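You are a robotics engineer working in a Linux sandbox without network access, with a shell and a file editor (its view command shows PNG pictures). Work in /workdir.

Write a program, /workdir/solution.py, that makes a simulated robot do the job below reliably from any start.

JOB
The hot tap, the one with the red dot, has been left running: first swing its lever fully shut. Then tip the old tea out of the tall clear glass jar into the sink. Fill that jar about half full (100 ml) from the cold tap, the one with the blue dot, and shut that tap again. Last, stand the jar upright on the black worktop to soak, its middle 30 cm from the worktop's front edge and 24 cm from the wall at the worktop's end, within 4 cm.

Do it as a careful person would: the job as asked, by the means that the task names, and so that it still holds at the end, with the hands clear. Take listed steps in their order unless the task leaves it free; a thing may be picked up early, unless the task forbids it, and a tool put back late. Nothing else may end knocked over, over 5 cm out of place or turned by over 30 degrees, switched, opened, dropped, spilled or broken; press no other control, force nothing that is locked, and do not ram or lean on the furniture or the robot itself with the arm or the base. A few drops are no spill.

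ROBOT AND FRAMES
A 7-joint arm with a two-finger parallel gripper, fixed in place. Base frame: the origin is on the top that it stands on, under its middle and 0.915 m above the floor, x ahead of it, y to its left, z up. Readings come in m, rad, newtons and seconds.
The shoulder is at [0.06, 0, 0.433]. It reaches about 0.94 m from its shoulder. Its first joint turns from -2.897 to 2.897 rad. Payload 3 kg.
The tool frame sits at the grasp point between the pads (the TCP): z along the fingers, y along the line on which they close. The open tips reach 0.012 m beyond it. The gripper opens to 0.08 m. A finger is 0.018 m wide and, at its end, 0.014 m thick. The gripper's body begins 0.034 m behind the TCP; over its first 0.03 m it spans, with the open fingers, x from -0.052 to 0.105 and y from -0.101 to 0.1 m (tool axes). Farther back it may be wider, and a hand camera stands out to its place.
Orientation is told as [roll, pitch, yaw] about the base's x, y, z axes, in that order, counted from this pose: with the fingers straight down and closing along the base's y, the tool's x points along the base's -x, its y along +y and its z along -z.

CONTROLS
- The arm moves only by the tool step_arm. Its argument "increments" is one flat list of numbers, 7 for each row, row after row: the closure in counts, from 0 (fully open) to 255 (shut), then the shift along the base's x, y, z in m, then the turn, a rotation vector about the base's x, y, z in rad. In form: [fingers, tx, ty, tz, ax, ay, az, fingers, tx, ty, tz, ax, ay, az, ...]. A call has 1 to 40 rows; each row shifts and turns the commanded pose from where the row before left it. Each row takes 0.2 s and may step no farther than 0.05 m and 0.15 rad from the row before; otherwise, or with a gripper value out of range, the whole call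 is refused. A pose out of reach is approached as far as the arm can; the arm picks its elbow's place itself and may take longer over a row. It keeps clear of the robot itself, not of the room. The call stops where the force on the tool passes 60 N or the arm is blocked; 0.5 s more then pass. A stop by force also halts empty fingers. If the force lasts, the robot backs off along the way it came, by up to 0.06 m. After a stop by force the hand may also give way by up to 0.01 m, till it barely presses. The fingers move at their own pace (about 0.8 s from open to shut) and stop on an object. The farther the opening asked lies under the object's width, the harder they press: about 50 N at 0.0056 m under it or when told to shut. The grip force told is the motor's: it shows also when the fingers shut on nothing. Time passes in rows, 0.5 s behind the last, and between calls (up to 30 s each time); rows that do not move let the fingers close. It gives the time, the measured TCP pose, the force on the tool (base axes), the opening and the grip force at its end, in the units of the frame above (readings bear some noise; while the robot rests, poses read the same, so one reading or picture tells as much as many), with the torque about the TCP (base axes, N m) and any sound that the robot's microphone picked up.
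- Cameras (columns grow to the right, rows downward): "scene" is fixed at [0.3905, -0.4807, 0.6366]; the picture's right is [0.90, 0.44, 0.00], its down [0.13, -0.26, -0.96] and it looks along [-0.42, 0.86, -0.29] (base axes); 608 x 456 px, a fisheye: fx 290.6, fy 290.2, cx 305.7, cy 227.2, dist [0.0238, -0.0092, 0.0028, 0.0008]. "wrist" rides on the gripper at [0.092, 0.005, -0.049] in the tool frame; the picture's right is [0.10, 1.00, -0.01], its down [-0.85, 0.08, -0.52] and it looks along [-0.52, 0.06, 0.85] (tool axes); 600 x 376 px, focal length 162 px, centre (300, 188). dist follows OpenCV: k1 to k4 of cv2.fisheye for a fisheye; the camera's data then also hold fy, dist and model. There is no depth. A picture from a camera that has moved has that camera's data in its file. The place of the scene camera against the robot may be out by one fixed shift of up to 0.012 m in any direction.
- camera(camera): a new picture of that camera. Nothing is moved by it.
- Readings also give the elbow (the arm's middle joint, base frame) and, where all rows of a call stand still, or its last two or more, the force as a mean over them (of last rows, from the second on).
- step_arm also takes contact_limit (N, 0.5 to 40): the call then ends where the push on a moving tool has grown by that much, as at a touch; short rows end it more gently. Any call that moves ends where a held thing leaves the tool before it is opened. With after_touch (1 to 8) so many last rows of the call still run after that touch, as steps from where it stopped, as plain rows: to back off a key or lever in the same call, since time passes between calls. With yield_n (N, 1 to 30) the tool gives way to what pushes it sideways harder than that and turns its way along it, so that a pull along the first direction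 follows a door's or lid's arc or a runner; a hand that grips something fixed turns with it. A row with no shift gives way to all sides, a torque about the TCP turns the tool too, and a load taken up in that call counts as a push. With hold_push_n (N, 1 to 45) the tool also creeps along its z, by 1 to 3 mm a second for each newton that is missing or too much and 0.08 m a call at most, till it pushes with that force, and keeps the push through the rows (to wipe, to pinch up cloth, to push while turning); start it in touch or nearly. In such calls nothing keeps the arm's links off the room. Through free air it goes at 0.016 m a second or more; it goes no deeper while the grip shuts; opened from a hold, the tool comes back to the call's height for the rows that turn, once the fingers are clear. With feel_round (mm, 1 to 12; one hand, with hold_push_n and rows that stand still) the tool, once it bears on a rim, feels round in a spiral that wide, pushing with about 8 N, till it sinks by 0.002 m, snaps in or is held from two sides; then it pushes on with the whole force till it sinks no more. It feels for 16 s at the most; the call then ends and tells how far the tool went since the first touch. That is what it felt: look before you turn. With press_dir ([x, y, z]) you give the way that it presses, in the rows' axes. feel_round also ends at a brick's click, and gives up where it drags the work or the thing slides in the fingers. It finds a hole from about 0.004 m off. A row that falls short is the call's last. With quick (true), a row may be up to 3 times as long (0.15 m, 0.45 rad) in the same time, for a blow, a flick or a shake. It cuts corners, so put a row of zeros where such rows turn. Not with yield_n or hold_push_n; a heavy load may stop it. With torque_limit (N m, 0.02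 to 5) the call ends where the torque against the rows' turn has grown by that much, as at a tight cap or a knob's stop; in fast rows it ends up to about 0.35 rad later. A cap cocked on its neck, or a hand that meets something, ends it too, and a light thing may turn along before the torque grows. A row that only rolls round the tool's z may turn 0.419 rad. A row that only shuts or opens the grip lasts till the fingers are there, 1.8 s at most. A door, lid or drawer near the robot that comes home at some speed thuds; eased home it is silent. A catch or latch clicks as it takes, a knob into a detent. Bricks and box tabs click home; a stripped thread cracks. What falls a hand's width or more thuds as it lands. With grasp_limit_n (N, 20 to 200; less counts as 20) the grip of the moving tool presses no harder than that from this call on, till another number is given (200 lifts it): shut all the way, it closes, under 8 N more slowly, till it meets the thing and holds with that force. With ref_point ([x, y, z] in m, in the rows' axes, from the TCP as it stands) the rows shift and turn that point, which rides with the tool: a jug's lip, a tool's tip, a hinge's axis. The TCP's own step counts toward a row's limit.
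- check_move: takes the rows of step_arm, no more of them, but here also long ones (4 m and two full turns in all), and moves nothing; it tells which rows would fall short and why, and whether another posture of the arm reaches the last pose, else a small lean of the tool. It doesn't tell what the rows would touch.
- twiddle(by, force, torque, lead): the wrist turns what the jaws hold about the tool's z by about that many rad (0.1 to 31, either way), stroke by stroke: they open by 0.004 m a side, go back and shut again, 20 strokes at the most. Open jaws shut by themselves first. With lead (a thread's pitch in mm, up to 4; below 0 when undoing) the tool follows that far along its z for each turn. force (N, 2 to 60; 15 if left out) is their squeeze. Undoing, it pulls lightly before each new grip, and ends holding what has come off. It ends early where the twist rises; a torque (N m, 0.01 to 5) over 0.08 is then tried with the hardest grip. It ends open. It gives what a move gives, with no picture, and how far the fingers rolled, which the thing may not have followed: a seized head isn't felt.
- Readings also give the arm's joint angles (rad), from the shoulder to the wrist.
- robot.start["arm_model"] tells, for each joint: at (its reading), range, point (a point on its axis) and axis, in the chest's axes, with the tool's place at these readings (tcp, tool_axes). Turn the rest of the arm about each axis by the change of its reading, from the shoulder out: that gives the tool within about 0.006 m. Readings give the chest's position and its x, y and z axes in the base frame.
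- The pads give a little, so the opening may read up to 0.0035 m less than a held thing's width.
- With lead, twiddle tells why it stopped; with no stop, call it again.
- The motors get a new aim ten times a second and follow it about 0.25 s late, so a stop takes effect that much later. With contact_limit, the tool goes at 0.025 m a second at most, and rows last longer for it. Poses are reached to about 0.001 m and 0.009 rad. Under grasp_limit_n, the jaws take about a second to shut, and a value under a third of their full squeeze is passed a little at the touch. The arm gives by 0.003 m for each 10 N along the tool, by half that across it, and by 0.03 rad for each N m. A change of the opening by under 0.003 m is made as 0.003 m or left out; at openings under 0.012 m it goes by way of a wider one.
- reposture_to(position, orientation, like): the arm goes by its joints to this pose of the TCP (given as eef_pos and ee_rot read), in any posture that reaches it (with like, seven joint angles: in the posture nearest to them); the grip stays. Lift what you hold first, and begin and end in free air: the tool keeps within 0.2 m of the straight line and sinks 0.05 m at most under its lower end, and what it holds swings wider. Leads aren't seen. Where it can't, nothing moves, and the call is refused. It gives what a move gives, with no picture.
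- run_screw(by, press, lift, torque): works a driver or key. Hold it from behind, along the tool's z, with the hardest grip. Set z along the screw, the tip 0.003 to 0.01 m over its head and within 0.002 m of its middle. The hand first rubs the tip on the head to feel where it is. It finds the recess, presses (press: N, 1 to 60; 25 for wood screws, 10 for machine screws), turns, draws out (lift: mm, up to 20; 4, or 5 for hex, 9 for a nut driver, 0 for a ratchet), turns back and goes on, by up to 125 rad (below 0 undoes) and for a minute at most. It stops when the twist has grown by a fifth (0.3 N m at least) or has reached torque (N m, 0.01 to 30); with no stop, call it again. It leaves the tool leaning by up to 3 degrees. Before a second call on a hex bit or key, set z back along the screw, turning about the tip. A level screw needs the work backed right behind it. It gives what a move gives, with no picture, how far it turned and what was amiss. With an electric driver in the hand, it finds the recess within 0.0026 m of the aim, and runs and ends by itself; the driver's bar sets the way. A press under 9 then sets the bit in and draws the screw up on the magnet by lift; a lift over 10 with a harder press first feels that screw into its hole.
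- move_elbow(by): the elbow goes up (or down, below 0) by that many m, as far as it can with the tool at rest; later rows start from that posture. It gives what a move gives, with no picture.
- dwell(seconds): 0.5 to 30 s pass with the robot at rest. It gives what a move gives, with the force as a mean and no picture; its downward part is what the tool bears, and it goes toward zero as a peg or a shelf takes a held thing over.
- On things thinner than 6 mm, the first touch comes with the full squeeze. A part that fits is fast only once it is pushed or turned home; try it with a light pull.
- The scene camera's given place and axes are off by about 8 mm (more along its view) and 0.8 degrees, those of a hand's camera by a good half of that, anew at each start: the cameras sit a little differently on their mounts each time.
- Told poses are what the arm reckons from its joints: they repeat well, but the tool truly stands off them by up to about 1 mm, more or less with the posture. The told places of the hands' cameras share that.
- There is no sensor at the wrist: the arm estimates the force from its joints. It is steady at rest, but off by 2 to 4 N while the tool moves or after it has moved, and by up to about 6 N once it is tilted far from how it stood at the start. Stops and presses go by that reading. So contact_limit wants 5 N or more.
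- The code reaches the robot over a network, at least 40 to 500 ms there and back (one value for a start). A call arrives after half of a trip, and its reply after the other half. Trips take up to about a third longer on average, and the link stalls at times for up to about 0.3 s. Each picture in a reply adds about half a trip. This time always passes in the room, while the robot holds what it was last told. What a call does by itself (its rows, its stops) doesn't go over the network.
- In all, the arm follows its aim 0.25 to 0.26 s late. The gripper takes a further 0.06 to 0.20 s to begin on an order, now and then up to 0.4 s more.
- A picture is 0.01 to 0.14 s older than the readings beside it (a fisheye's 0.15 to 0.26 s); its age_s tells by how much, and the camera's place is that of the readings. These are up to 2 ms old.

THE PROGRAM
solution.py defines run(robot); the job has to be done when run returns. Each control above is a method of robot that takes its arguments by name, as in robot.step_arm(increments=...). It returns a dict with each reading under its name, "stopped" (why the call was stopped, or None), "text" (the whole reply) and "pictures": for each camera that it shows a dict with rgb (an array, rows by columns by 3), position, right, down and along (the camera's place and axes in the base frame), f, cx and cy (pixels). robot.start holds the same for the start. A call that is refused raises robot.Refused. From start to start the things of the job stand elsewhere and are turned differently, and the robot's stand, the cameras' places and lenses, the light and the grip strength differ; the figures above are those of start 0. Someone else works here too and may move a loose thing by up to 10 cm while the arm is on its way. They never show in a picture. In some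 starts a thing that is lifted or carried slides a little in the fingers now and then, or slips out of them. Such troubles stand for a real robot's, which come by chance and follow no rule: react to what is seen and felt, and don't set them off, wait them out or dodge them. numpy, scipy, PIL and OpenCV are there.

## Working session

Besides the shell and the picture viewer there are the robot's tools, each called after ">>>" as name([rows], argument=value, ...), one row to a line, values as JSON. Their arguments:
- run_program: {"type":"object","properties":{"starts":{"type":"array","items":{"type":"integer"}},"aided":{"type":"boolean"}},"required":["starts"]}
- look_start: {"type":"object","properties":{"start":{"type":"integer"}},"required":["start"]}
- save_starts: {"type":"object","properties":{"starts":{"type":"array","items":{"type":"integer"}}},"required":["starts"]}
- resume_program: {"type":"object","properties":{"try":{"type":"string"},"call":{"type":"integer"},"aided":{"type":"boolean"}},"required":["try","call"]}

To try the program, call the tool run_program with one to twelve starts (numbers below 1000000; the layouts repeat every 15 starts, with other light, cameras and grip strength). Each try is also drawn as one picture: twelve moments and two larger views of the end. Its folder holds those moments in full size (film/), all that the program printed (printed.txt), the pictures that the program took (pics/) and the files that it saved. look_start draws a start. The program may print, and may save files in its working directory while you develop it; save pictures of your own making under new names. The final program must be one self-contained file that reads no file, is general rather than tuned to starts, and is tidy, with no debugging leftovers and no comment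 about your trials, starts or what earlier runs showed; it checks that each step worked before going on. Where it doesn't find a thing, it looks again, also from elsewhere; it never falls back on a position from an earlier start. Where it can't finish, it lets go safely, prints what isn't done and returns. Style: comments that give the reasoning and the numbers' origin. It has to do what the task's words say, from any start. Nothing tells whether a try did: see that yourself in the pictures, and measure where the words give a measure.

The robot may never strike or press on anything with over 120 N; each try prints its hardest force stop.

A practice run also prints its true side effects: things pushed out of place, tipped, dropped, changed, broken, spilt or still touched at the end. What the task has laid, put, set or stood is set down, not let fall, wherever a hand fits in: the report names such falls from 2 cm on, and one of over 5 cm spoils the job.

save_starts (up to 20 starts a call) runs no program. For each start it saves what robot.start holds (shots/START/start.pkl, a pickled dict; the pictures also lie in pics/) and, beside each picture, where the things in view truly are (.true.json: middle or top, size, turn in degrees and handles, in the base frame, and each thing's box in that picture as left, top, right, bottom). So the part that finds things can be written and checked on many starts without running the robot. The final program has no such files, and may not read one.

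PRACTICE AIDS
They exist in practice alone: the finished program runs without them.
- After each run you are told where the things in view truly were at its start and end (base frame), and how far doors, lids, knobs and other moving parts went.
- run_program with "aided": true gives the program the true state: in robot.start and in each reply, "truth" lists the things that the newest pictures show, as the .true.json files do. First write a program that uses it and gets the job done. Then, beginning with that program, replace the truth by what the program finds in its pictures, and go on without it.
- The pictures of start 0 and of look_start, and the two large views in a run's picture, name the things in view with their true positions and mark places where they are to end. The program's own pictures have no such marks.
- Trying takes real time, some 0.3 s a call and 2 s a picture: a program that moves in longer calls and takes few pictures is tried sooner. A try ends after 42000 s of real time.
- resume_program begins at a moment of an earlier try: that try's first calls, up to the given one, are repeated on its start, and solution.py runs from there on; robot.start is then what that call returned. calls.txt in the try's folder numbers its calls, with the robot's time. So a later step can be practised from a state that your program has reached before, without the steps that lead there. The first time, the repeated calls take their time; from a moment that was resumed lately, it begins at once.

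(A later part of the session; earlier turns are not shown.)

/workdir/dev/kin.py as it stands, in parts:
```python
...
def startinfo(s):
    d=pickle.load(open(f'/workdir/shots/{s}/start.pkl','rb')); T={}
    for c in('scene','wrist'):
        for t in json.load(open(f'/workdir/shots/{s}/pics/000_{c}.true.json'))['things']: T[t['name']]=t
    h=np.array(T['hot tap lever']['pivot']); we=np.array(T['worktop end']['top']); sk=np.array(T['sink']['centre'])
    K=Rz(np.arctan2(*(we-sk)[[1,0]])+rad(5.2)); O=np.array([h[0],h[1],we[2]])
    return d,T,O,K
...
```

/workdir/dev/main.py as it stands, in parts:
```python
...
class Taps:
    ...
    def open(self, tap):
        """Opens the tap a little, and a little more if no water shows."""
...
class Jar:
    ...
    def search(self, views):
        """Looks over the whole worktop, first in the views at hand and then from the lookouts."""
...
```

>>> run_program(starts=[140,141,142,143,144,145,146,147,148,149,150,151])

```text
start 140: the program ran to its end; ended at 307 s after 158 calls; force stops 0; side effects: none; picture: runs/012_start140/film.png
truly, at the start (base frame, m): hot tap lever middle [0.323, 0.263, 0.131], turned to 40.0 degrees (shut 0.0, open 90.0); small glass jar middle [0.753, 0.117, 0.046], turned -118.0 degrees; sink middle [0.185, 0.078, -0.088], turned -86.0 degrees; worktop end top [0.848, 0.065, -0.012], turned -86.0 degrees; cold tap lever middle [0.497, 0.27, 0.131], turned to 0.0 degrees (shut 0.0, open 90.0)
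truly, at the end (base frame, m): hot tap lever middle [0.318, 0.261, 0.131], turned to -0.0 degrees (shut 0.0, open 90.0); small glass jar middle [0.799, 0.147, 0.046], turned -117.0 degrees; sink middle [0.185, 0.078, -0.088], turned -86.0 degrees; worktop end top [0.848, 0.065, -0.012], turned -86.0 degrees; cold tap lever middle [0.497, 0.27, 0.131], turned to -0.0 degrees (shut 0.0, open 90.0); hand soap pump middle [0.479, 0.341, 0.179], slid to -0.0 (shut 0.0, open 0.013); hand soap bottle middle [0.482, 0.347, 0.071], turned -26.0 degrees; pink dosing cup middle [0.602, 0.277, 0.018], turned -55.0 degrees; sink plug middle [0.567, 0.033, -0.148], turned -121.0 degrees; bottle brush middle [0.144, 0.32, 0.012], turned 4.0 degrees; glass ramekin middle [0.728, 0.326, 0.008], turned -106.0 degrees
truly, parts that move: hot tap lever turns from 0 (shut) to 90 (open) degrees: 40 at the start, -0 to 40 on the way, -0 at the end; cold tap lever turns from 0 (shut) to 90 (open) degrees: 0 at the start, 0 to 11.8 on the way, -0 at the end; hand soap pump slides from 0 (shut) to 13 (open) mm: -0 at the start, -0 to -0 on the way, -0 at the end
Done: both taps are shut, and the jar stands in its place with about 100 ml.

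start 141: the program ran to its end; ended at 258 s after 162 calls; force stops 0; side effects: none; picture: runs/012_start141/film.png
truly, at the start (base frame, m): hot tap lever middle [0.284, 0.219, 0.133], turned to 40.0 degrees (shut 0.0, open 90.0); small glass jar middle [0.702, -0.049, 0.048], turned -149.0 degrees; sink middle [0.146, 0.034, -0.086], turned -86.0 degrees; worktop end top [0.809, 0.021, -0.009], turned -86.0 degrees; cold tap lever middle [0.458, 0.226, 0.133], turned to 0.0 degrees (shut 0.0, open 90.0)
truly, at the end (base frame, m): hot tap lever middle [0.278, 0.217, 0.133], turned to -0.0 degrees (shut 0.0, open 90.0); small glass jar middle [0.762, 0.108, 0.048], turned -153.0 degrees; sink middle [0.146, 0.034, -0.086], turned -86.0 degrees; worktop end top [0.809, 0.021, -0.009], turned -86.0 degrees; cold tap lever middle [0.458, 0.226, 0.133], turned to -0.0 degrees (shut 0.0, open 90.0); hand soap pump middle [0.44, 0.297, 0.182], slid to -0.0 (shut 0.0, open 0.013); pink dosing cup middle [0.596, 0.203, 0.02], turned -136.0 degrees; hand soap bottle middle [0.442, 0.303, 0.074], turned -26.0 degrees; sink plug middle [0.462, -0.005, -0.145], turned -138.0 degrees; bottle brush middle [0.144, 0.278, 0.014], turned 4.0 degrees
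truly, parts that move: hot tap lever turns from 0 (shut) to 90 (open) degrees: 40 at the start, -0 to 40 on the way, -0 at the end; cold tap lever turns from 0 (shut) to 90 (open) degrees: 0 at the start, 0 to 11.1 on the way, -0 at the end; hand soap pump slides from 0 (shut) to 13 (open) mm: -0 at the start, -0 to -0 on the way, -0 at the end
Done: both taps are shut, and the jar stands in its place with about 100 ml.

start 142: the program ran to its end; ended at 226 s after 140 calls; force stops 0; side effects: none; picture: runs/012_start142/film.png
truly, at the start (base frame, m): hot tap lever middle [0.391, 0.168, 0.132], turned to 40.0 degrees (shut 0.0, open 90.0); small glass jar middle [0.769, -0.013, 0.047], turned 44.0 degrees; sink middle [0.228, 0.005, -0.086], turned -94.0 degrees; worktop end top [0.881, -0.106, -0.01], turned -94.0 degrees; hand soap pump middle [0.557, 0.222, 0.181], slid to -0.0 (shut 0.0, open 0.013); bottle brush middle [0.236, 0.253, 0.014], turned -4.0 degrees; cold tap lever middle [0.565, 0.149, 0.132], turned to 0.0 degrees (shut 0.0, open 90.0); hand soap bottle middle [0.561, 0.227, 0.073], turned -34.0 degrees
truly, at the end (base frame, m): hot tap lever middle [0.385, 0.166, 0.132], turned to -0.0 degrees (shut 0.0, open 90.0); small glass jar middle [0.849, -0.016, 0.047], turned 13.0 degrees; sink middle [0.228, 0.005, -0.086], turned -94.0 degrees; worktop end top [0.881, -0.106, -0.01], turned -94.0 degrees; cold tap lever middle [0.565, 0.149, 0.132], turned to -0.0 degrees (shut 0.0, open 90.0); hand soap pump middle [0.557, 0.222, 0.181], slid to -0.0 (shut 0.0, open 0.013); hand soap bottle middle [0.561, 0.227, 0.073], turned -34.0 degrees; pink dosing cup middle [0.686, 0.13, 0.019], turned -50.0 degrees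; sink plug middle [0.566, -0.099, -0.146], turned -72.0 degrees; bottle brush middle [0.236, 0.253, 0.014], turned -4.0 degrees; glass ramekin middle [0.798, 0.177, 0.01], turned -153.0 degrees
truly, parts that move: hot tap lever turns from 0 (shut) to 90 (open) degrees: 40 at the start, -0 to 40 on the way, -0 at the end; hand soap pump slides from 0 (shut) to 13 (open) mm: -0 at the start, -0 to -0 on the way, -0 at the end; cold tap lever turns from 0 (shut) to 90 (open) degrees: 0 at the start, 0 to 11.9 on the way, -0 at the end
Done: both taps are shut, and the jar stands in its place with about 100 ml.

start 143: the program ran to its end; ended at 239 s after 139 calls; force stops 0; side effects: none; picture: runs/012_start143/film.png
truly, at the start (base frame, m): hot tap lever middle [0.458, 0.187, 0.13], turned to 40.0 degrees (shut 0.0, open 90.0); small glass jar middle [0.844, -0.227, 0.045], turned -18.0 degrees; sink middle [0.297, 0.021, -0.089], turned -93.0 degrees; worktop end top [0.952, -0.078, -0.012], turned -93.0 degrees; cold tap lever middle [0.632, 0.171, 0.13], turned to 0.0 degrees (shut 0.0, open 90.0); hand soap pump middle [0.623, 0.243, 0.179], slid to -0.0 (shut 0.0, open 0.013)
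truly, at the end (base frame, m): hot tap lever middle [0.452, 0.185, 0.13], turned to -0.0 degrees (shut 0.0, open 90.0); small glass jar middle [0.918, 0.011, 0.045], turned 1.0 degrees; sink middle [0.297, 0.021, -0.089], turned -93.0 degrees; worktop end top [0.952, -0.078, -0.012], turned -93.0 degrees; cold tap lever middle [0.632, 0.171, 0.13], turned to -0.0 degrees (shut 0.0, open 90.0); hand soap pump middle [0.623, 0.243, 0.179], slid to -0.0 (shut 0.0, open 0.013); hand soap bottle middle [0.626, 0.249, 0.071], turned -33.0 degrees; pink dosing cup middle [0.752, 0.18, 0.017], turned -107.0 degrees; sink plug middle [0.647, -0.071, -0.148], turned -83.0 degrees; bottle brush middle [0.302, 0.269, 0.011], turned -3.0 degrees; glass ramekin middle [0.863, 0.201, 0.008], turned -59.0 degrees
truly, parts that move: hot tap lever turns from 0 (shut) to 90 (open) degrees: 40 at the start, -0 to 40 on the way, -0 at the end; cold tap lever turns from 0 (shut) to 90 (open) degrees: 0 at the start, 0 to 12.5 on the way, -0 at the end; hand soap pump slides from 0 (shut) to 13 (open) mm: -0 at the start, -0 to -0 on the way, -0 at the end
Done: both taps are shut, and the jar stands in its place with about 100 ml.

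start 144: the program ran to its end; ended at 242 s after 139 calls; force stops 0; side effects: none; picture: runs/012_start144/film.png
truly, at the start (base frame, m): hot tap lever middle [0.39, 0.169, 0.129], turned to 40.0 degrees (shut 0.0, open 90.0); small glass jar middle [0.798, 0.02, 0.044], turned 85.0 degrees; sink middle [0.222, 0.01, -0.09], turned -96.0 degrees; worktop end top [0.873, -0.117, -0.013], turned -96.0 degrees
truly, at the end (base frame, m): hot tap lever middle [0.384, 0.167, 0.129], turned to -0.0 degrees (shut 0.0, open 90.0); small glass jar middle [0.845, -0.029, 0.044], turned 81.0 degrees; sink middle [0.222, 0.01, -0.09], turned -96.0 degrees; worktop end top [0.873, -0.117, -0.013], turned -96.0 degrees; cold tap lever middle [0.563, 0.145, 0.129], turned to -0.0 degrees (shut 0.0, open 90.0); hand soap pump middle [0.557, 0.218, 0.177], slid to -0.0 (shut 0.0, open 0.013); pink dosing cup middle [0.628, 0.132, 0.016], turned -69.0 degrees; hand soap bottle middle [0.561, 0.224, 0.07], turned -36.0 degrees; sink plug middle [0.564, -0.084, -0.149], turned -84.0 degrees; bottle brush middle [0.238, 0.258, 0.01], turned -6.0 degrees; glass ramekin middle [0.794, 0.168, 0.007], turned -126.0 degrees
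truly, parts that move: hot tap lever turns from 0 (shut) to 90 (open) degrees: 40 at the start, -0 to 40 on the way, -0 at the end; cold tap lever turns from 0 (shut) to 90 (open) degrees: 0 at the start, 0 to 12.5 on the way, -0 at the end; hand soap pump slides from 0 (shut) to 13 (open) mm: -0 at the start, -0 to -0 on the way, -0 at the end
Done: both taps are shut, and the jar stands in its place with about 100 ml.

start 145: the program ran to its end; ended at 245 s after 139 calls; force stops 0; side effects: none; picture: runs/012_start145/film.png
truly, at the start (base frame, m): hot tap lever middle [0.109, 0.407, 0.134], turned to 40.0 degrees (shut 0.0, open 90.0); small glass jar middle [0.509, 0.537, 0.049], turned 70.0 degrees; sink middle [0.107, 0.176, -0.085], turned -50.0 degrees; worktop end top [0.65, 0.556, -0.008], turned -50.0 degrees
truly, at the end (base frame, m): hot tap lever middle [0.106, 0.402, 0.134], turned to -0.0 degrees (shut 0.0, open 90.0); small glass jar middle [0.566, 0.599, 0.049], turned 73.0 degrees; sink middle [0.107, 0.176, -0.085], turned -50.0 degrees; worktop end top [0.65, 0.556, -0.008], turned -50.0 degrees; cold tap lever middle [0.246, 0.515, 0.134], turned to -0.0 degrees (shut 0.0, open 90.0); hand soap pump middle [0.189, 0.562, 0.182], slid to -0.0 (shut 0.0, open 0.013); pink dosing cup middle [0.277, 0.562, 0.021], turned -91.0 degrees; hand soap bottle middle [0.188, 0.568, 0.075], turned 11.0 degrees; sink plug middle [0.43, 0.371, -0.144], turned -3.0 degrees; bottle brush middle [-0.061, 0.359, 0.015], turned 40.0 degrees; glass ramekin middle [0.382, 0.703, 0.012], turned -30.0 degrees
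truly, parts that move: hot tap lever turns from 0 (shut) to 90 (open) degrees: 40 at the start, -0 to 40 on the way, -0 at the end; cold tap lever turns from 0 (shut) to 90 (open) degrees: 0 at the start, 0 to 12.6 on the way, -0 at the end; hand soap pump slides from 0 (shut) to 13 (open) mm: -0 at the start, -0 to -0 on the way, -0 at the end
Done: both taps are shut, and the jar stands in its place with about 100 ml.

start 146: the program ran to its end; ended at 248 s after 147 calls; force stops 0; side effects: none; picture: runs/012_start146/film.png
truly, at the start (base frame, m): hot tap lever middle [0.046, 0.428, 0.13], turned to 40.0 degrees (shut 0.0, open 90.0); small glass jar middle [0.617, 0.552, 0.046], turned -128.0 degrees; sink middle [0.09, 0.201, -0.088], turned -38.0 degrees; worktop end top [0.547, 0.682, -0.012], turned -38.0 degrees; hand soap pump middle [0.094, 0.596, 0.179], slid to -0.0 (shut 0.0, open 0.013); cold tap lever middle [0.159, 0.561, 0.13], turned to 0.0 degrees (shut 0.0, open 90.0); bottle brush middle [-0.111, 0.347, 0.012], turned 52.0 degrees; hand soap bottle middle [0.091, 0.602, 0.071], turned 22.0 degrees
truly, at the end (base frame, m): hot tap lever middle [0.044, 0.423, 0.13], turned to -0.0 degrees (shut 0.0, open 90.0); small glass jar middle [0.456, 0.706, 0.045], turned -110.0 degrees; sink middle [0.09, 0.201, -0.088], turned -38.0 degrees; worktop end top [0.547, 0.682, -0.012], turned -38.0 degrees; cold tap lever middle [0.159, 0.561, 0.13], turned to -0.0 degrees (shut 0.0, open 90.0); hand soap pump middle [0.094, 0.596, 0.179], slid to -0.0 (shut 0.0, open 0.013); hand soap bottle middle [0.091, 0.602, 0.071], turned 22.0 degrees; pink dosing cup middle [0.235, 0.674, 0.017], turned -31.0 degrees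; sink plug middle [0.365, 0.447, -0.148], turned -84.0 degrees; bottle brush middle [-0.111, 0.347, 0.012], turned 52.0 degrees; glass ramekin middle [0.256, 0.78, 0.008], turned -2.0 degrees
truly, parts that move: hot tap lever turns from 0 (shut) to 90 (open) degrees: 40 at the start, -0 to 40 on the way, -0 at the end; hand soap pump slides from 0 (shut) to 13 (open) mm: -0 at the start, -0 to -0 on the way, -0 at the end; cold tap lever turns from 0 (shut) to 90 (open) degrees: 0 at the start, 0 to 12.5 on the way, -0 at the end
Done: both taps are shut, and the jar stands in its place with about 100 ml.

start 147: the program ran to its end; ended at 40 s after 26 calls; force stops 0; side effects: none; picture: runs/012_start147/film.png
truly, at the start (base frame, m): hot tap lever middle [0.313, 0.185, 0.129], turned to 40.0 degrees (shut 0.0, open 90.0); small glass jar middle [0.795, -0.061, 0.044], turned 104.0 degrees; sink middle [0.152, 0.019, -0.09], turned -94.0 degrees; worktop end top [0.807, -0.081, -0.013], turned -94.0 degrees; hand soap pump middle [0.478, 0.241, 0.177], slid to -0.0 (shut 0.0, open 0.013); cold tap lever middle [0.487, 0.169, 0.129], turned to 0.0 degrees (shut 0.0, open 90.0); bottle brush middle [0.157, 0.268, 0.01], turned -4.0 degrees; hand soap bottle middle [0.482, 0.247, 0.07], turned -33.0 degrees; pink dosing cup middle [0.595, 0.18, 0.016], turned -100.0 degrees
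truly, at the end (base frame, m): hot tap lever middle [0.307, 0.184, 0.129], turned to -0.0 degrees (shut 0.0, open 90.0); small glass jar middle [0.795, -0.061, 0.044], turned 104.0 degrees; sink middle [0.152, 0.019, -0.09], turned -94.0 degrees; worktop end top [0.807, -0.081, -0.013], turned -94.0 degrees; cold tap lever middle [0.487, 0.169, 0.129], turned to 0.0 degrees (shut 0.0, open 90.0); hand soap pump middle [0.478, 0.241, 0.177], slid to -0.0 (shut 0.0, open 0.013); bottle brush middle [0.157, 0.268, 0.01], turned -4.0 degrees; hand soap bottle middle [0.482, 0.247, 0.07], turned -33.0 degrees; pink dosing cup middle [0.595, 0.18, 0.016], turned -100.0 degrees; sink plug middle [0.485, -0.107, -0.149], turned -95.0 degrees
truly, parts that move: hot tap lever turns from 0 (shut) to 90 (open) degrees: 40 at the start, -0 to 40 on the way, -0 at the end; hand soap pump slides from 0 (shut) to 13 (open) mm: -0 at the start, -0 to -0 on the way, -0 at the end; cold tap lever turns from 0 (shut) to 90 (open) degrees: 0 at the start, 0 to 0 on the way, 0 at the end
Stopped: the arm did not get where it was sent (out of reach). Not done: shut the hot tap, tip the tea out, fill the jar, shut the cold tap, stand the jar in its place.
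While clearing up: the arm did not get where it was sent (out of reach).
While clearing up: the arm did not get where it was sent (out of reach).
While clearing up: the arm did not get where it was sent (out of reach).

start 148: the program ran to its end; ended at 217 s after 139 calls; force stops 0; side effects: none; picture: runs/012_start148/film.png
truly, at the start (base frame, m): hot tap lever middle [0.039, 0.411, 0.132], turned to 40.0 degrees (shut 0.0, open 90.0); small glass jar middle [0.648, 0.504, 0.048], turned -1.0 degrees; sink middle [0.074, 0.183, -0.086], turned -41.0 degrees; worktop end top [0.55, 0.644, -0.01], turned -41.0 degrees; hand soap pump middle [0.095, 0.577, 0.181], slid to -0.0 (shut 0.0, open 0.013); bottle brush middle [-0.12, 0.337, 0.014], turned 49.0 degrees; cold tap lever middle [0.158, 0.54, 0.132], turned to 0.0 degrees (shut 0.0, open 90.0); hand soap bottle middle [0.092, 0.583, 0.073], turned 20.0 degrees
truly, at the end (base frame, m): hot tap lever middle [0.037, 0.406, 0.132], turned to -0.0 degrees (shut 0.0, open 90.0); small glass jar middle [0.459, 0.671, 0.048], turned 16.0 degrees; sink middle [0.074, 0.183, -0.086], turned -41.0 degrees; worktop end top [0.55, 0.644, -0.01], turned -41.0 degrees; cold tap lever middle [0.158, 0.54, 0.132], turned to -0.0 degrees (shut 0.0, open 90.0); hand soap pump middle [0.095, 0.577, 0.181], slid to -0.0 (shut 0.0, open 0.013); hand soap bottle middle [0.092, 0.583, 0.073], turned 20.0 degrees; pink dosing cup middle [0.241, 0.654, 0.019], turned -94.0 degrees; sink plug middle [0.354, 0.383, -0.146], turned -81.0 degrees; bottle brush middle [-0.12, 0.337, 0.014], turned 49.0 degrees; glass ramekin middle [0.266, 0.749, 0.01], turned -11.0 degrees
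truly, parts that move: hot tap lever turns from 0 (shut) to 90 (open) degrees: 40 at the start, -0 to 40 on the way, -0 at the end; hand soap pump slides from 0 (shut) to 13 (open) mm: -0 at the start, -0 to -0 on the way, -0 at the end; cold tap lever turns from 0 (shut) to 90 (open) degrees: 0 at the start, 0 to 12.9 on the way, -0 at the end
Done: both taps are shut, and the jar stands in its place with about 100 ml.

start 149: the program ran to its end; ended at 237 s after 140 calls; force stops 0; side effects: none; picture: runs/012_start149/film.png
truly, at the start (base frame, m): hot tap lever middle [0.316, 0.218, 0.128], turned to 40.0 degrees (shut 0.0, open 90.0); small glass jar middle [0.731, 0.166, 0.043], turned 11.0 degrees; sink middle [0.175, 0.035, -0.091], turned -87.0 degrees; worktop end top [0.838, 0.01, -0.015], turned -87.0 degrees; hand soap pump middle [0.474, 0.293, 0.176], slid to -0.0 (shut 0.0, open 0.013); cold tap lever middle [0.491, 0.221, 0.128], turned to 0.0 degrees (shut 0.0, open 90.0); hand soap bottle middle [0.477, 0.299, 0.068], turned -26.0 degrees; sink window sash middle [0.504, 0.44, 0.66], turned to 0.0 degrees (shut 0.0, open 60.0); pink dosing cup middle [0.602, 0.248, 0.015], turned -120.0 degrees
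truly, at the end (base frame, m): hot tap lever middle [0.311, 0.215, 0.128], turned to -0.0 degrees (shut 0.0, open 90.0); small glass jar middle [0.794, 0.093, 0.043], turned -45.0 degrees; sink middle [0.175, 0.035, -0.091], turned -87.0 degrees; worktop end top [0.838, 0.01, -0.015], turned -87.0 degrees; cold tap lever middle [0.491, 0.221, 0.128], turned to -0.0 degrees (shut 0.0, open 90.0); hand soap pump middle [0.474, 0.293, 0.176], slid to -0.0 (shut 0.0, open 0.013); hand soap bottle middle [0.477, 0.299, 0.068], turned -26.0 degrees; pink dosing cup middle [0.602, 0.248, 0.015], turned -120.0 degrees; sink plug middle [0.512, -0.043, -0.151], turned -102.0 degrees; bottle brush middle [0.152, 0.282, 0.009], turned 3.0 degrees; glass ramekin middle [0.716, 0.287, 0.005], turned -95.0 degrees
truly, parts that move: hot tap lever turns from 0 (shut) to 90 (open) degrees: 40 at the start, -0 to 40 on the way, -0 at the end; hand soap pump slides from 0 (shut) to 13 (open) mm: -0 at the start, -0 to -0 on the way, -0 at the end; cold tap lever turns from 0 (shut) to 90 (open) degrees: 0 at the start, 0 to 10.9 on the way, -0 at the end; sink window sash turns from 0 (shut) to 60 (open) degrees: 0 at the start, 0 to 0 on the way, 0 at the end
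Done: both taps are shut, and the jar stands in its place with about 100 ml.

start 150: the program ran to its end; ended at 283 s after 159 calls; force stops 0; side effects: none; picture: runs/012_start150/film.png
truly, at the start (base frame, m): hot tap lever middle [0.296, 0.265, 0.137], turned to 40.0 degrees (shut 0.0, open 90.0); small glass jar middle [0.819, 0.109, 0.052], turned -133.0 degrees; sink middle [0.165, 0.075, -0.082], turned -84.0 degrees; worktop end top [0.827, 0.085, -0.005], turned -84.0 degrees
truly, at the end (base frame, m): hot tap lever middle [0.29, 0.262, 0.137], turned to -0.0 degrees (shut 0.0, open 90.0); small glass jar middle [0.779, 0.167, 0.052], turned -137.0 degrees; sink middle [0.165, 0.075, -0.082], turned -84.0 degrees; worktop end top [0.827, 0.085, -0.005], turned -84.0 degrees; cold tap lever middle [0.47, 0.278, 0.137], turned to -0.0 degrees (shut 0.0, open 90.0); hand soap pump middle [0.449, 0.349, 0.185], slid to -0.0 (shut 0.0, open 0.013); pink dosing cup middle [0.532, 0.296, 0.024], turned -96.0 degrees; hand soap bottle middle [0.452, 0.354, 0.077], turned -23.0 degrees; sink plug middle [0.508, 0.028, -0.141], turned -47.0 degrees; bottle brush middle [0.138, 0.321, 0.018], turned 6.0 degrees; glass ramekin middle [0.689, 0.343, 0.014], turned -72.0 degrees
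truly, parts that move: hot tap lever turns from 0 (shut) to 90 (open) degrees: 40 at the start, -0 to 40 on the way, -0 at the end; cold tap lever turns from 0 (shut) to 90 (open) degrees: 0 at the start, 0 to 11.3 on the way, -0 at the end; hand soap pump slides from 0 (shut) to 13 (open) mm: -0 at the start, -0 to -0 on the way, -0 at the end
Done: both taps are shut, and the jar stands in its place with about 100 ml.

start 151: the program ran to its end; ended at 243 s after 138 calls; force stops 0; side effects: none; picture: runs/012_start151/film.png
truly, at the start (base frame, m): hot tap lever middle [0.05, 0.381, 0.132], turned to 40.0 degrees (shut 0.0, open 90.0); small glass jar middle [0.504, 0.56, 0.047], turned 101.0 degrees; sink middle [0.075, 0.151, -0.086], turned -43.0 degrees; worktop end top [0.571, 0.592, -0.01], turned -43.0 degrees; hand soap pump middle [0.113, 0.544, 0.181], slid to -0.0 (shut 0.0, open 0.013); cold tap lever middle [0.174, 0.504, 0.132], turned to 0.0 degrees (shut 0.0, open 90.0); hand soap bottle middle [0.11, 0.551, 0.073], turned 17.0 degrees; pink dosing cup middle [0.215, 0.557, 0.019], turned -58.0 degrees; bottle brush middle [-0.113, 0.314, 0.014], turned 47.0 degrees; sink window sash middle [0.032, 0.672, 0.665], turned to 0.0 degrees (shut 0.0, open 60.0)
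truly, at the end (base frame, m): hot tap lever middle [0.048, 0.376, 0.132], turned to -0.0 degrees (shut 0.0, open 90.0); small glass jar middle [0.481, 0.625, 0.047], turned 105.0 degrees; sink middle [0.075, 0.151, -0.086], turned -43.0 degrees; worktop end top [0.571, 0.592, -0.01], turned -43.0 degrees; cold tap lever middle [0.174, 0.504, 0.132], turned to -0.0 degrees (shut 0.0, open 90.0); hand soap pump middle [0.113, 0.544, 0.181], slid to -0.0 (shut 0.0, open 0.013); pink dosing cup middle [0.215, 0.557, 0.019], turned -58.0 degrees; hand soap bottle middle [0.11, 0.551, 0.073], turned 17.0 degrees; sink plug middle [0.38, 0.325, -0.146], turned -82.0 degrees; glass ramekin middle [0.297, 0.698, 0.01], turned -51.0 degrees; bottle brush middle [-0.113, 0.314, 0.014], turned 47.0 degrees
truly, parts that move: hot tap lever turns from 0 (shut) to 90 (open) degrees: 40 at the start, -0 to 40 on the way, -0 at the end; hand soap pump slides from 0 (shut) to 13 (open) mm: -0 at the start, -0 to -0 on the way, -0 at the end; cold tap lever turns from 0 (shut) to 90 (open) degrees: 0 at the start, 0 to 12.5 on the way, -0 at the end; sink window sash turns from 0 (shut) to 60 (open) degrees: 0 at the start, 0 to 0 on the way, 0 at the end
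Done: both taps are shut, and the jar stands in its place with about 100 ml.
```

```bash
cd /workdir; cut -c1-330 runs/012_start147/dev.txt | tail -22; cd dev && python ev.py 012
```

```text
8.5   step 4  [0.3839 0.0857 0.2375] F [-0.9, 1.2, 0.0] gap 0.08 0.1 q [1.169, -1.131, -1.894, 2.843, -0.101, 0.611, 1.208]  
11.8   step 7  [0.3859 0.0959 0.2263] F [-0.9, 2.0, 1.1] gap 0.08 0.1 q [1.309, -0.405, -1.265, 2.875, 2.046, 0.239, 0.209]  
13.6   step 6  [0.4546 0.1273 0.2072] F [-1.7, 2.1, -0.7] gap 0.08 0.1 q [1.955, -0.405, -1.958, 2.641, 0.948, 0.522, 0.714]  
15.8   step 7  [0.4046 0.1355 0.237 ] F [0.5, 1.3, 0.7] gap 0.08 0.1 q [1.923, 0.007, -1.78, 2.637, 0.62, 0.874, 0.588]  
17.2   step 4  [0.335  0.1061 0.2077] F [1.4, 0.8, -0.3] gap 0.08 0.0 q [1.936, 0.045, -1.965, 2.84, 1.037, 0.962, 0.358]  
17.2 adjust_dots -> (array([[0.296 , 0.2105, 0.1447],
       [0.4765, 0.2065, 0.1448]]), array([0.0004, 0.0002, 0.0033, 0.0074, 0.002 , 0.0027]), np.float64(0.1640053700089208))
17.2 lever_angle -> 40.0
17.2 lever_angle -> -1.0
17.2 > shut 0
19.3   step 5  [0.3858 0.1087 0.2094] F [-1.3, 2.3, -0.3] gap 0.0499 0.1 q [1.909, -0.021, -1.922, 2.805, 1.285, 0.803, 0.468]  
21.1   step 6  [0.3336 0.1653 0.1758] F [-0.1, -0.5, -1.7] gap 0.0499 0.0 q [2.204, -0.354, -2.096, 2.735, 0.574, 0.723, 0.548]  
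23.4   step 9 {'contact_limit': 10} [0.334  0.1661 0.135 ] F [0.3, 1.1, -1.3] gap 0.0499 0.1 q [2.337, -0.522, -2.265, 2.702, 0.476, 0.59, 0.564]  
30.2   step 31  [0.2837 0.1512 0.1359] F [4.6, 1.4, -0.4] gap 0.0506 2.3 q [1.81, -0.955, -1.916, 2.986, 1.056, -0.138, 0.309]  
33.1   step 16 {'contact_limit': 10} [0.2799 0.1537 0.1362] F [1.8, 2.8, 0.8] gap 0.0502 1.4 q [1.957, -0.773, -1.967, 2.848, 1.923, 0.096, -0.391] STOP stopped in row 9: the force on the tool changed by as much a EXTRA {'stopped in row 9': "the force on the tool changed by as much as was asked; the commanded pose now lies on th
34.4   step 4  [0.2966 0.1507 0.135 ] F [-2.0, 0.9, 0.3] gap 0.0499 0.2 q [1.852, -1.03, -1.911, 2.813, 1.688, -0.173, -0.278]  
35.5   step 3  [0.298  0.1128 0.1557] F [-0.2, 0.8, -0.1] gap 0.0499 0.0 q [1.621, -1.26, -1.854, 2.735, 1.967, -0.476, -0.719]  
36.9   step 6  [0.3119 0.0781 0.1445] F [-0.5, 1.3, -0.3] gap 0.08 0.0 q [1.765, -1.18, -2.208, 2.374, 2.838, -0.574, -1.906]  EXTRA {'out of reach, approached as far as the arm can': 'row 3 (row 3: joint 5, 6 at its end (1 is at the shoulder); short by 0.023 m and 0.105 rad)'}
37.7   step 2  [0.3108 0.0788 0.1551] F [0.8, 1.2, -0.4] gap 0.08 0.1 q [1.744, -1.155, -2.18, 2.4, 2.843, -0.572, -1.892]  EXTRA {'out of reach, approached as far as the arm can': 'row 1 (row 1: joint 5, 6 at its end (1 is at the shoulder); short by 0.022 m and 0.0 rad)'}
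37.7 > shut 0
38.9   step 6  [0.3101 0.0803 0.164 ] F [-1.2, 1.0, -0.8] gap 0.0499 0.1 q [1.728, -1.138, -2.155, 2.421, 2.852, -0.569, -1.876]  EXTRA {'out of reach, approached as far as the arm can': 'row 1 (row 1: joint 5, 6 at its end (1 is at the shoulder); short by 0.018 m and 0.0 rad)'}
39.7   step 2  [0.3102 0.0813 0.1751] F [-0.6, 2.4, -1.3] gap 0.0499 0.1 q [1.707, -1.117, -2.121, 2.442, 2.861, -0.572, -1.866]  EXTRA {'out of reach, approached as far as the arm can': 'row 1 (row 1: joint 5, 6 at its end (1 is at the shoulder); short by 0.012 m and 0.0 rad)'}
012_start140 ml 100 level 45.0/43.5 mm flow 7.0 miss 0.10 lev 41 0 0 1 qj 0.84 qr 0.73 F 7 moved 0 slid 0 tea 0 t 307.1   OK about 100 ml.
012_start141 ml 100 level 47.0/45.5 mm flow 6.2 miss 0.13 lev 40 0 qj 0.83 qr 0.62 F 10 moved 0 slid 1 0.0 tea 0 t 257.7   OK about 100 ml.
012_start142 ml 100 level 49.5/48.5 mm flow 6.4 miss 0.12 lev 41 -1 qj 0.77 qr 0.70 F 9 moved 0 slid 0 tea 0 t 226.3   OK about 100 ml.
012_start143 ml 100 level 52.5/51.5 mm flow 6.0 miss 0.12 lev 40 1 qj 0.82 qr 0.52 F 5 moved 0 slid 0 tea 0 t 238.9   OK about 100 ml.
012_start144 ml 100 level 49.0/48.5 mm flow 6.9 miss 0.12 lev 40 -1 qj 0.61 qr 0.69 F 9 moved 0 slid 0 tea 0 t 241.5   OK about 100 ml.
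012_start145 ml 100 level 50.0/48.5 mm flow 7.1 miss 0.09 lev 39 -1 qj 0.70 qr 0.69 F 6 moved 0 slid 0 tea 0 t 245.1   OK about 100 ml.
012_start146 ml 100 level 39.5/37.5 mm flow 8.5 miss 0.15 lev 40 0 qj 0.09 qr 0.71 F 9 moved 1 slid 0 tea 0 t 248.3   OK about 100 ml.
012_start147 ml 0 level 0.0/0.0 mm flow 0.0 miss 0.16 lev 40 -1 qj 9.00 qr 9.00 F 5 moved 0 slid 0 tea 0 t 39.7 {'out of reach, approached as far as the arm can'}  Stopped: the arm did not get where it was sent (out of reach). Not done: shut the hot tap, tip the tea out, fill the jar, shut the cold tap, stand the jar in its place.
While clearing up: the arm did 
012_start148 ml 100 level 49.0/47.5 mm flow 7.4 miss 0.18 lev 41 1 qj 0.71 qr 0.66 F 5 moved 0 slid 0 tea 0 t 216.7   OK about 100 ml.
012_start149 ml 100 level 43.5/43.0 mm flow 6.4 miss 0.11 lev 40 1 qj 0.54 qr 0.73 F 11 moved 0 slid 0 tea 0 t 236.8   OK about 100 ml.
012_start150 ml 100 level 44.0/43.5 mm flow 6.8 miss 0.12 lev 41 -1 qj 0.65 qr 0.70 F 10 moved 0 slid 1 2.0 tea 0 t 282.5   OK about 100 ml.
012_start151 ml 100 level 48.5/46.0 mm flow 7.1 miss 0.17 lev 40 2 qj 0.70 qr 0.67 F 6 moved 0 slid 0 tea 0 t 243.2   OK about 100 ml.
```

```bash
cd /workdir && cat dev/kin.py; grep -n "step" runs/011_start132/dev.txt | sed -n 8,20p | cut -c1-220
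```

```text
from base import *
from scipy.optimize import least_squares
def startinfo(s):
    d=pickle.load(open(f'/workdir/shots/{s}/start.pkl','rb')); T={}
    for c in('scene','wrist'):
        for t in json.load(open(f'/workdir/shots/{s}/pics/000_{c}.true.json'))['things']: T[t['name']]=t
    h=np.array(T['hot tap lever']['pivot']); we=np.array(T['worktop end']['top']); sk=np.array(T['sink']['centre'])
    K=Rz(np.arctan2(*(we-sk)[[1,0]])+rad(5.2)); O=np.array([h[0],h[1],we[2]])
    return d,T,O,K
M=startinfo(0)[0]['arm_model']; CH=np.array([0,0,.433])
AT=np.array(M['at']);PT=np.array(M['point'])+CH;AX=np.array(M['axis']);RG=np.array(M['range'])
def fk(q):
    R=np.eye(3);t=np.zeros(3);P=[];A=[]
    Rs=Rot.from_rotvec(AX*(q-AT)[:,None]).as_matrix()
    for i in range(7):
        P.append(R@PT[i]+t);A.append(R@AX[i])
        t=t+R@(PT[i]-Rs[i]@PT[i]);R=R@Rs[i]
    return R@(np.array(M['tcp'])+CH)+t,R@np.array(M['tool_axes']).T,np.array(P),np.array(A)
def ik(p,R,q0,pref=None,it=100):
    q=np.array(q0,float)
    for k in range(it):
        p1,R1,P,A=fk(q)
        e=np.r_[p-p1,.3*Rot.from_matrix(R@R1.T).as_rotvec()]
        J=np.vstack([np.cross(A,p1-P).T,.3*A.T])
        Ji=J.T@np.linalg.inv(J@J.T+1e-4*np.eye(6))
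        g=np.zeros(7); g[2]=-(q[2]-(pref or 0))*.5
        dq=Ji@e+(g-Ji@J@g)*(k<it-20)
        dq*=min(1,.3/np.abs(dq).max()); q=np.clip(q+dq,RG[:,0],RG[:,1])
        if np.abs(dq).max()<1e-4: break
    return q,np.linalg.norm(e)
if __name__=='__main__':
  np.set_printoptions(precision=2)
  for s in (2,6,8,14,1):
    d,T,O,K=startinfo(s); sh=K.T@(np.array([.06,0,.433])-O); jar=K.T@(np.array(T['small glass jar']['centre'])-O)
    print('start',s,'sh',sh)
    for n,x in (('jar',[*jar[:2],.075]),('goal',[.475,-.161,.075]),('fill',[.18,-.114,.02])):
        r=np.degrees(np.arctan2(x[1]-sh[1],x[0]-sh[0]))
        for lean in (80,):
          for dy in ((20,40,60) if n!='fill' else (50,75)):
            q,e=ik(O+K@x,K@ori(r+dy,lean,180),[0.3,1,0,1.5,1.6,1,0])
            P,A=fk(q)[2:]
            print('  ',n,'yaw %.0f'%(r+dy),dy,lean,'err %.3f'%e,q,'wrist',K.T@(P[5]-O),'j6ax',K.T@A[5],'elb',K.T@(P[3]-O))
12:19.3   step 4  [0.3366 0.1008 0.2078] F [-0.6, 0.4, -0.8] gap 0.08 0.0 q [-0.168, -0.017, 0.129, 2.838, 0.983, 0.932, 0.384]  
18:22.0   step 5  [0.3877 0.1052 0.2114] F [-1.6, -0.1, 0.3] gap 0.0499 0.0 q [-0.15, 0.005, 0.14, 2.8, 1.278, 0.827, 0.471]  
19:24.0   step 6  [0.3351 0.1626 0.1783] F [-0.3, -0.8, -0.8] gap 0.0499 0.0 q [-0.124, 0.173, 0.302, 2.705, 0.876, 0.89, 0.34]  
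20:26.5   step 9 {'contact_limit': 10} [0.3336 0.1624 0.1376] F [0.3, -1.6, 0.6] gap 0.0499 0.0 q [-0.117, 0.323, 0.3, 2.667, 0.916, 0.792, 0.262]  
21:33.5   step 31  [0.2863 0.1491 0.1381] F [4.1, 0.8, -0.6] gap 0.0509 3.0 q [-0.18, 0.208, 0.367, 2.915, 1.707, 0.714, 0.033]  
22:36.6   step 17 {'contact_limit': 10} [0.2806 0.1509 0.1377] F [3.6, 1.9, -0.5] gap 0.0506 1.5 q [-0.168, 0.194, 0.384, 2.948, 1.904, 0.71, -0.016] STOP stopped in row 12: the force on the tool changed by as much  EXTR
23:38.1   step 4  [0.2969 0.1483 0.1379] F [0.1, 0.9, 0.4] gap 0.0499 0.0 q [-0.178, 0.213, 0.363, 2.902, 1.777, 0.703, 0.04]  
24:39.4   step 3  [0.297  0.1101 0.1583] F [-0.4, 1.2, -1.0] gap 0.0499 0.0 q [-0.25, 0.087, 0.291, 2.964, 1.564, 0.756, 0.138]  
25:41.5   step 6  [ 0.3443 -0.0017  0.1241] F [-1.3, 0.2, 0.9] gap 0.08 0.1 q [-0.49, 0.602, 0.012, 2.407, 0.682, 1.321, 0.091]  
27:46.2   step 18  [0.7484 0.0236 0.2366] F [-1.2, -2.8, -1.1] gap 0.08 0.0 q [-0.152, 0.574, 0.147, 1.874, 2.15, 0.346, 0.646]  
28:48.8   step 7  [ 0.5783 -0.0383  0.2364] F [-0.4, -0.3, -0.1] gap 0.08 0.0 q [-0.435, 0.337, 0.037, 2.499, 2.105, 1.183, 0.267]  
29:51.4   step 7  [ 0.578  -0.2281  0.2357] F [-2.2, -1.1, -0.4] gap 0.08 0.1 q [-0.59, 0.415, -0.11, 2.367, 2.152, 1.189, 0.33]  
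38:54.9   step 8  [ 0.735  -0.0525  0.2078] F [-0.6, -0.9, -0.8] gap 0.08 0.1 q [-0.356, 0.668, 0.073, 1.997, 2.262, 1.026, 0.333]  
```

```bash
cd /workdir && cut -c1-200 runs/012_start147/dev.txt | head -8; echo; cut -c1-200 runs/011_start132/dev.txt | head -8; cat > dev/post.py <<'E'
import glob,re,sys,numpy as np,os
np.set_printoptions(precision=2,suppress=True,linewidth=200)
for d in sorted(sum([glob.glob(f'/workdir/runs/{a}_*') for a in sys.argv[1:]],[]),key=lambda d:int(d.split('start')[1])%15):
    L=[l for l in open(d+'/dev.txt') if '  step' in l]
    Q=np.array([eval(re.search(r' q (\[[^]]*\])',l).group(1)) for l in L])
    s=int(d.split('start')[1])
    print(s%15,s,'first',Q[0],'| min',Q[3:].min(0),'max',Q[3:].max(0))
E
python dev/post.py 010 011 012; cd dev; python -c "
from kin import *
np.set_printoptions(precision=2,suppress=True,linewidth=200)
print(RG.T, AX, PT)
for s in range(15):
    d=startinfo(s)[0]; print(s,np.array(d['joint angles']),np.array(d['eef_pos']),np.array(d['ee_rot']),np.array(d['elbow']))
"
```

```text
1.8   step 6  [0.3693 0.0493 0.28  ] F [-1.7, 1.4, 1.4] gap 0.08 0.0 q [0.993, -0.792, -1.1, 2.908, -0.925, 0.92, 0.728]  
5.3   step 15  [0.37   0.0497 0.2799] F [-0.9, 2.1, -0.9] gap 0.08 0.0 q [0.866, -0.881, -1.414, 2.95, -0.194, 0.668, 1.47]  
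6.9   step 4  [0.5202 0.051  0.28  ] F [-1.0, 1.0, -0.6] gap 0.08 0.0 q [1.473, -0.848, -1.714, 2.492, -0.113, 0.67, 1.491]  
6.9 find_dots -> [[0.2945 0.2081 0.1471]
 [0.475  0.2042 0.1468]]
6.9 > inspect [[0.2945 0.2081 0.1471]
 [0.475  0.2042 0.1468]]
8.5   step 4  [0.3839 0.0857 0.2375] F [-0.9, 1.2, 0.0] gap 0.08 0.1 q [1.169, -1.131, -1.894, 2.843, -0.101, 0.611, 1.208]  

2.3   step 7  [0.3693 0.0494 0.2804] F [0.9, -1.7, 0.1] gap 0.08 0.1 q [-0.173, -0.471, 0.328, 2.976, 0.248, 0.628, -0.082]  
6.0   step 15  [0.3709 0.0501 0.2802] F [-0.8, 0.6, 0.7] gap 0.08 0.2 q [-0.302, -0.283, 0.054, 2.869, 0.969, 1.025, 0.648]  
8.0   step 4  [0.5206 0.0505 0.2805] F [0.1, -0.6, 0.0] gap 0.08 0.0 q [-0.26, 0.106, 0.079, 2.419, 0.956, 1.016, 0.747]  
8.0 find_dots -> [[0.2967 0.2028 0.1474]
 [0.4764 0.199  0.1466]]
8.0 > inspect [[0.2967 0.2028 0.1474]
 [0.4764 0.199  0.1466]]
10.1   step 4  [0.3862 0.0809 0.2375] F [-0.9, 0.7, -0.4] gap 0.08 0.1 q [-0.349, 0.122, 0.028, 2.728, 1.213, 1.274, 0.288]  
0 105 first [-0.13 -0.49  0.5   2.96  0.39  0.65  0.01] | min [-0.49 -0.13  0.03  1.41  0.61  0.22 -2.24] max [0.03 1.2  0.59 2.9  2.34 1.38 0.66]
0 120 first [ 0.46 -0.45 -0.23  2.97 -0.17  0.62  0.39] | min [ 0.08 -0.16 -0.73  1.45  0.64  0.44 -2.09] max [ 0.88  1.22 -0.17  2.93  2.61  2.02  0.93]
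0 150 first [ 0.27 -0.45 -0.    2.97 -0.01  0.61  0.28] | min [-0.06 -0.13 -0.52  1.42  0.67  0.41 -2.17] max [ 0.56  1.21 -0.01  2.94  2.54  1.85  0.82]
1 1 first [ 0.71 -0.38  0.45  2.89  0.27  0.61  0.92] | min [ 0.49 -0.04 -0.23  1.54  0.64  0.25 -2.21] max [0.99 1.13 0.38 2.84 2.56 1.58 0.68]
1 121 first [ 0.93 -0.35  0.2   2.89  0.12  0.59  1.02] | min [ 0.65 -0.07 -0.48  1.47  0.66  0.35 -2.15] max [1.27 1.17 0.09 2.89 2.59 1.81 0.82]
1 151 first [ 1.17 -0.35 -0.08  2.89 -0.04  0.59  1.13] | min [ 0.79 -0.05 -0.7   1.51  0.72  0.48 -2.02] max [ 1.61  1.16 -0.11  2.91  2.65  2.04  0.95]
2 107 first [ 0.89 -0.38  0.05  2.92  0.04  0.59  0.91] | min [ 0.58  0.03 -0.48  0.67  0.67  0.38 -2.12] max [ 1.26  1.6  -0.06  2.77  2.55  1.7   0.96]
2 122 first [ 0.7  -0.38  0.27  2.91  0.17  0.61  0.81] | min [ 0.4   0.03 -0.37  0.7   0.64  0.28 -2.13] max [0.99 1.57 0.19 2.83 2.52 1.7  0.84]
3 123 first [ 0.72 -0.37  0.49  2.88  0.3   0.62  0.94] | min [ 0.31  0.04 -0.16  1.3   0.58  0.22 -2.13] max [0.98 1.24 0.4  2.75 2.44 1.51 0.87]
4 109 first [ 1.18 -0.34 -0.03  2.89 -0.01  0.59  1.16] | min [ 0.9   0.08 -0.7   1.17  0.69  0.45 -1.89] max [ 1.58  1.33 -0.22  2.68  2.65  1.96  1.2 ]
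4 124 first [ 0.74 -0.37  0.48  2.88  0.29  0.61  0.95] | min [ 0.3   0.04 -0.14  1.12  0.55  0.2  -2.1 ] max [0.99 1.35 0.44 2.69 2.45 1.48 0.99]
5 125 first [-0.41 -0.57  0.79  2.94  0.62  0.72 -0.19] | min [-1.01 -0.14  0.27  1.42  0.51  0.07 -2.22] max [-0.2   1.3   1.02  2.85  2.34  1.19  0.74]
5 140 first [ 0.01 -0.46  0.27  2.97  0.2   0.62  0.09] | min [-0.31 -0.05 -0.28  1.47  0.62  0.29 -2.2 ] max [0.25 1.18 0.31 2.88 2.43 1.62 0.7 ]
6 6 first [ 0.52 -0.46 -0.35  2.97 -0.26  0.63  0.42] | min [ 0.31 -0.17 -0.83  2.58  0.63  0.51  0.06] max [0.99 0.36 0.06 3.03 2.22 1.37 0.57]
6 126 first [ 0.2  -0.45  0.04  2.98  0.03  0.61  0.22] | min [-0.21 -0.17 -0.45  1.67  0.64  0.45 -2.24] max [ 0.42  1.08 -0.01  2.97  2.5   1.78  0.73]
6 141 first [ 0.44 -0.46 -0.25  2.97 -0.19  0.62  0.37] | min [ 0.04 -0.22 -0.78  1.67  0.61  0.47 -2.14] max [ 0.85  1.17 -0.25  2.98  2.65  2.11  0.89]
7 127 first [ 0.08 -0.45 -0.03  2.98 -0.02  0.61  0.07] | min [-0.45 -0.04 -0.37  1.26  0.58  0.42 -2.09] max [0.24 1.27 0.13 2.79 2.43 1.67 0.98]
7 142 first [ 0.64 -0.56 -0.73  2.95 -0.56  0.71  0.44] | min [ 1.26 -1.73 -2.44  1.21  0.2  -0.34 -1.59] max [ 2.43 -0.28 -1.57  2.89  2.13  1.18  1.12]
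8 113 first [ 0.01 -0.45  0.1   2.98  0.07  0.61  0.04] | min [-0.41  0.15 -0.21  0.65  0.55  0.33 -1.98] max [0.17 1.6  0.09 2.59 2.35 1.53 1.26]
8 128 first [-0.11 -0.46  0.24  2.98  0.18  0.62 -0.04] | min [-0.74  0.18 -0.07  0.59  0.52  0.28 -2.  ] max [0.04 1.64 0.45 2.6  2.31 1.49 1.27]
8 143 first [ 0.3  -0.46 -0.28  2.98 -0.22  0.62  0.23] | min [-0.2   0.19 -0.57  0.7   0.75  0.53 -1.91] max [ 0.63  1.58 -0.1   2.6   2.56  1.8   1.34]
9 114 first [ 0.01 -0.45  0.04  2.98  0.02  0.61  0.02] | min [-0.38 -0.   -0.34  1.41  0.56  0.37 -2.1 ] max [0.16 1.15 0.05 2.8  2.45 1.64 0.95]
9 129 first [ 0.05 -0.45 -0.01  2.98 -0.01  0.61  0.05] | min [-0.38  0.04 -0.42  1.29  0.62  0.41 -2.08] max [0.23 1.26 0.01 2.79 2.48 1.73 0.97]
9 144 first [-0.32 -0.48  0.44  2.97  0.33  0.64 -0.2 ] | min [-0.89 -0.01  0.05  1.27  0.53  0.23 -2.15] max [-0.22  1.31  0.47  2.79  2.26  1.36  0.83]
10 100 first [ 0.88 -0.37  0.1   2.91  0.06  0.59  0.92] | min [ 0.76  0.01 -0.55  1.38  0.65  0.34 -2.04] max [ 1.26  1.23 -0.    2.76  2.62  1.84  0.92]
10 145 first [ 0.32 -0.47  0.76  2.88  0.52  0.67  0.6 ] | min [-0.1  -0.01  0.05  1.29  0.55  0.09 -2.21] max [0.66 1.31 0.72 2.81 2.48 1.36 0.8 ]
11 26 first [ 0.82 -0.36  0.43  2.88  0.26  0.61  1.01] | min [ 0.61  0.1  -0.23  1.25  0.59  0.22 -2.1 ] max [1.14 1.24 0.31 2.69 2.48 1.55 0.93]
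11 131 first [ 0.47 -0.45  0.81  2.86  0.52  0.67  0.81] | min [ 0.06  0.1   0.1   1.12  0.5   0.03 -2.18] max [0.83 1.4  0.75 2.73 2.48 1.32 0.83]
11 146 first [ 1.03 -0.34  0.17  2.88  0.11  0.6   1.1 ] | min [ 0.75  0.06 -0.49  1.18  0.66  0.32 -2.02] max [1.37 1.31 0.05 2.75 2.58 1.78 1.04]
12 102 first [ 0.33 -0.47 -0.31  2.97 -0.24  0.63  0.25] | min [ 0.3  -0.2  -0.68  2.6   0.57  0.47  0.05] max [ 0.76  0.36 -0.07  3.03  2.13  1.33  0.59]
12 132 first [-0.17 -0.47  0.33  2.98  0.25  0.63 -0.08] | min [-0.72 -0.17 -0.11  1.52  0.61  0.35 -2.25] max [-0.08  1.15  0.38  2.96  2.35  1.48  0.65]
12 147 first [ 0.99 -0.79 -1.1   2.91 -0.93  0.92  0.73] | min [ 1.17 -1.26 -2.27  2.37 -0.1  -0.57 -1.91] max [ 2.34  0.04 -1.26  2.99  2.86  0.96  1.21]
13 103 first [ 0.48 -0.44  0.77  2.86  0.49  0.66  0.8 ] | min [ 0.24  0.06  0.09  1.32  0.56  0.06 -2.2 ] max [0.83 1.26 0.8  2.75 2.37 1.33 0.76]
13 148 first [ 1.13 -0.34  0.    2.89  0.01  0.59  1.13] | min [ 0.78  0.05 -0.56  1.35  0.75  0.38 -2.05] max [ 1.55  1.25 -0.04  2.83  2.63  1.86  0.98]
14 104 first [-0.04 -0.47  0.33  2.97  0.24  0.63  0.06] | min [-0.53 -0.09 -0.09  1.23  0.56  0.32 -2.2 ] max [0.09 1.31 0.34 2.91 2.32 1.48 0.71]
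14 149 first [ 0.27 -0.45 -0.08  2.98 -0.06  0.61  0.24] | min [-0.29 -0.12 -0.49  1.08  0.62  0.47 -2.19] max [0.51 1.4  0.06 2.9  2.48 1.74 0.85]
[[-2.86 -1.73 -2.86  0.1  -2.86 -0.58 -3.65]
 [ 2.86  1.73  2.86  3.04  2.86  3.12  2.08]] [[ 0.    0.    1.  ]
 [-0.73  0.68  0.  ]
 [-0.33 -0.36  0.87]
 [-0.88  0.46 -0.15]
 [ 0.37  0.46 -0.8 ]
 [-0.78  0.63 -0.  ]
 [ 0.    0.   -1.  ]] [[ 0.06  0.    0.43]
 [ 0.06  0.    0.43]
 [-0.04 -0.11  0.71]
 [-0.02 -0.05  0.75]
 [ 0.15  0.19  0.49]
 [ 0.15  0.19  0.49]
 [ 0.21  0.26  0.38]]
0 [ 0.82 -0.51  0.3   3.01  0.25  0.64  0.89] [0.21 0.26 0.28] [ 0.  0. -0.] [-0.02 -0.05  0.75]
1 [ 0.35 -0.2   0.04  2.69  0.01  0.65  0.38] [0.43 0.16 0.3 ] [ 0. -0.  0.] [0.08 0.01 0.76]
2 [ 0.05 -0.26  0.05  2.69  0.02  0.71  0.08] [0.46 0.04 0.31] [0. 0. 0.] [0.06 0.   0.76]
3 [ 0.74 -0.02  0.02  2.41  0.    0.75  0.77] [0.41 0.34 0.32] [0. 0. 0.] [0.11 0.05 0.75]
4 [-0.17  0.36  0.25  1.84 -0.11  0.96  0.12] [0.69 0.04 0.34] [0. 0. 0.] [ 0.25 -0.01  0.7 ]
5 [ 0.67 -0.74  0.37  2.93  0.31  0.94  0.76] [0.22 0.25 0.35] [ 0.  0. -0.] [-0.08 -0.07  0.72]
6 [ 0.76 -0.44 -0.15  2.79 -0.09  0.8   0.69] [0.35 0.21 0.34] [ 0.  0. -0.] [ 0.02 -0.05  0.75]
7 [-0.65 -0.12 -0.04  2.58 -0.01  0.68 -0.68] [ 0.4  -0.28  0.3 ] [ 0.  0. -0.] [ 0.09 -0.03  0.76]
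8 [ 0.73 -0.48 -0.18  2.77 -0.11  0.84  0.64] [0.36 0.19 0.35] [0. 0. 0.] [ 0.02 -0.06  0.75]
9 [ 0.33 -0.21 -0.67  2.66 -0.22  0.66 -0.15] [ 0.45 -0.12  0.29] [-0.  0.  0.] [ 0.07 -0.05  0.76]
10 [ 1.23 -0.42  0.03  2.6   0.01  0.96  1.24] [0.18 0.38 0.4 ] [0. 0. 0.] [ 0.04 -0.05  0.76]
11 [ 1.33 -0.28  0.02  2.71  0.01  0.71  1.34] [0.15 0.38 0.32] [0. 0. 0.] [ 0.06 -0.01  0.76]
12 [-0.63 -0.09 -0.01  2.47 -0.    0.76 -0.65] [ 0.43 -0.28  0.33] [ 0.  0. -0.] [ 0.1  -0.03  0.76]
13 [ 1.09 -0.13  0.04  2.5   0.01  0.78  1.12] [0.26 0.41 0.33] [0. 0. 0.] [0.08 0.04 0.76]
14 [ 0.05 -0.19  0.05  2.55  0.01  0.78  0.09] [0.5  0.04 0.34] [0. 0. 0.] [0.08 0.01 0.76]
```

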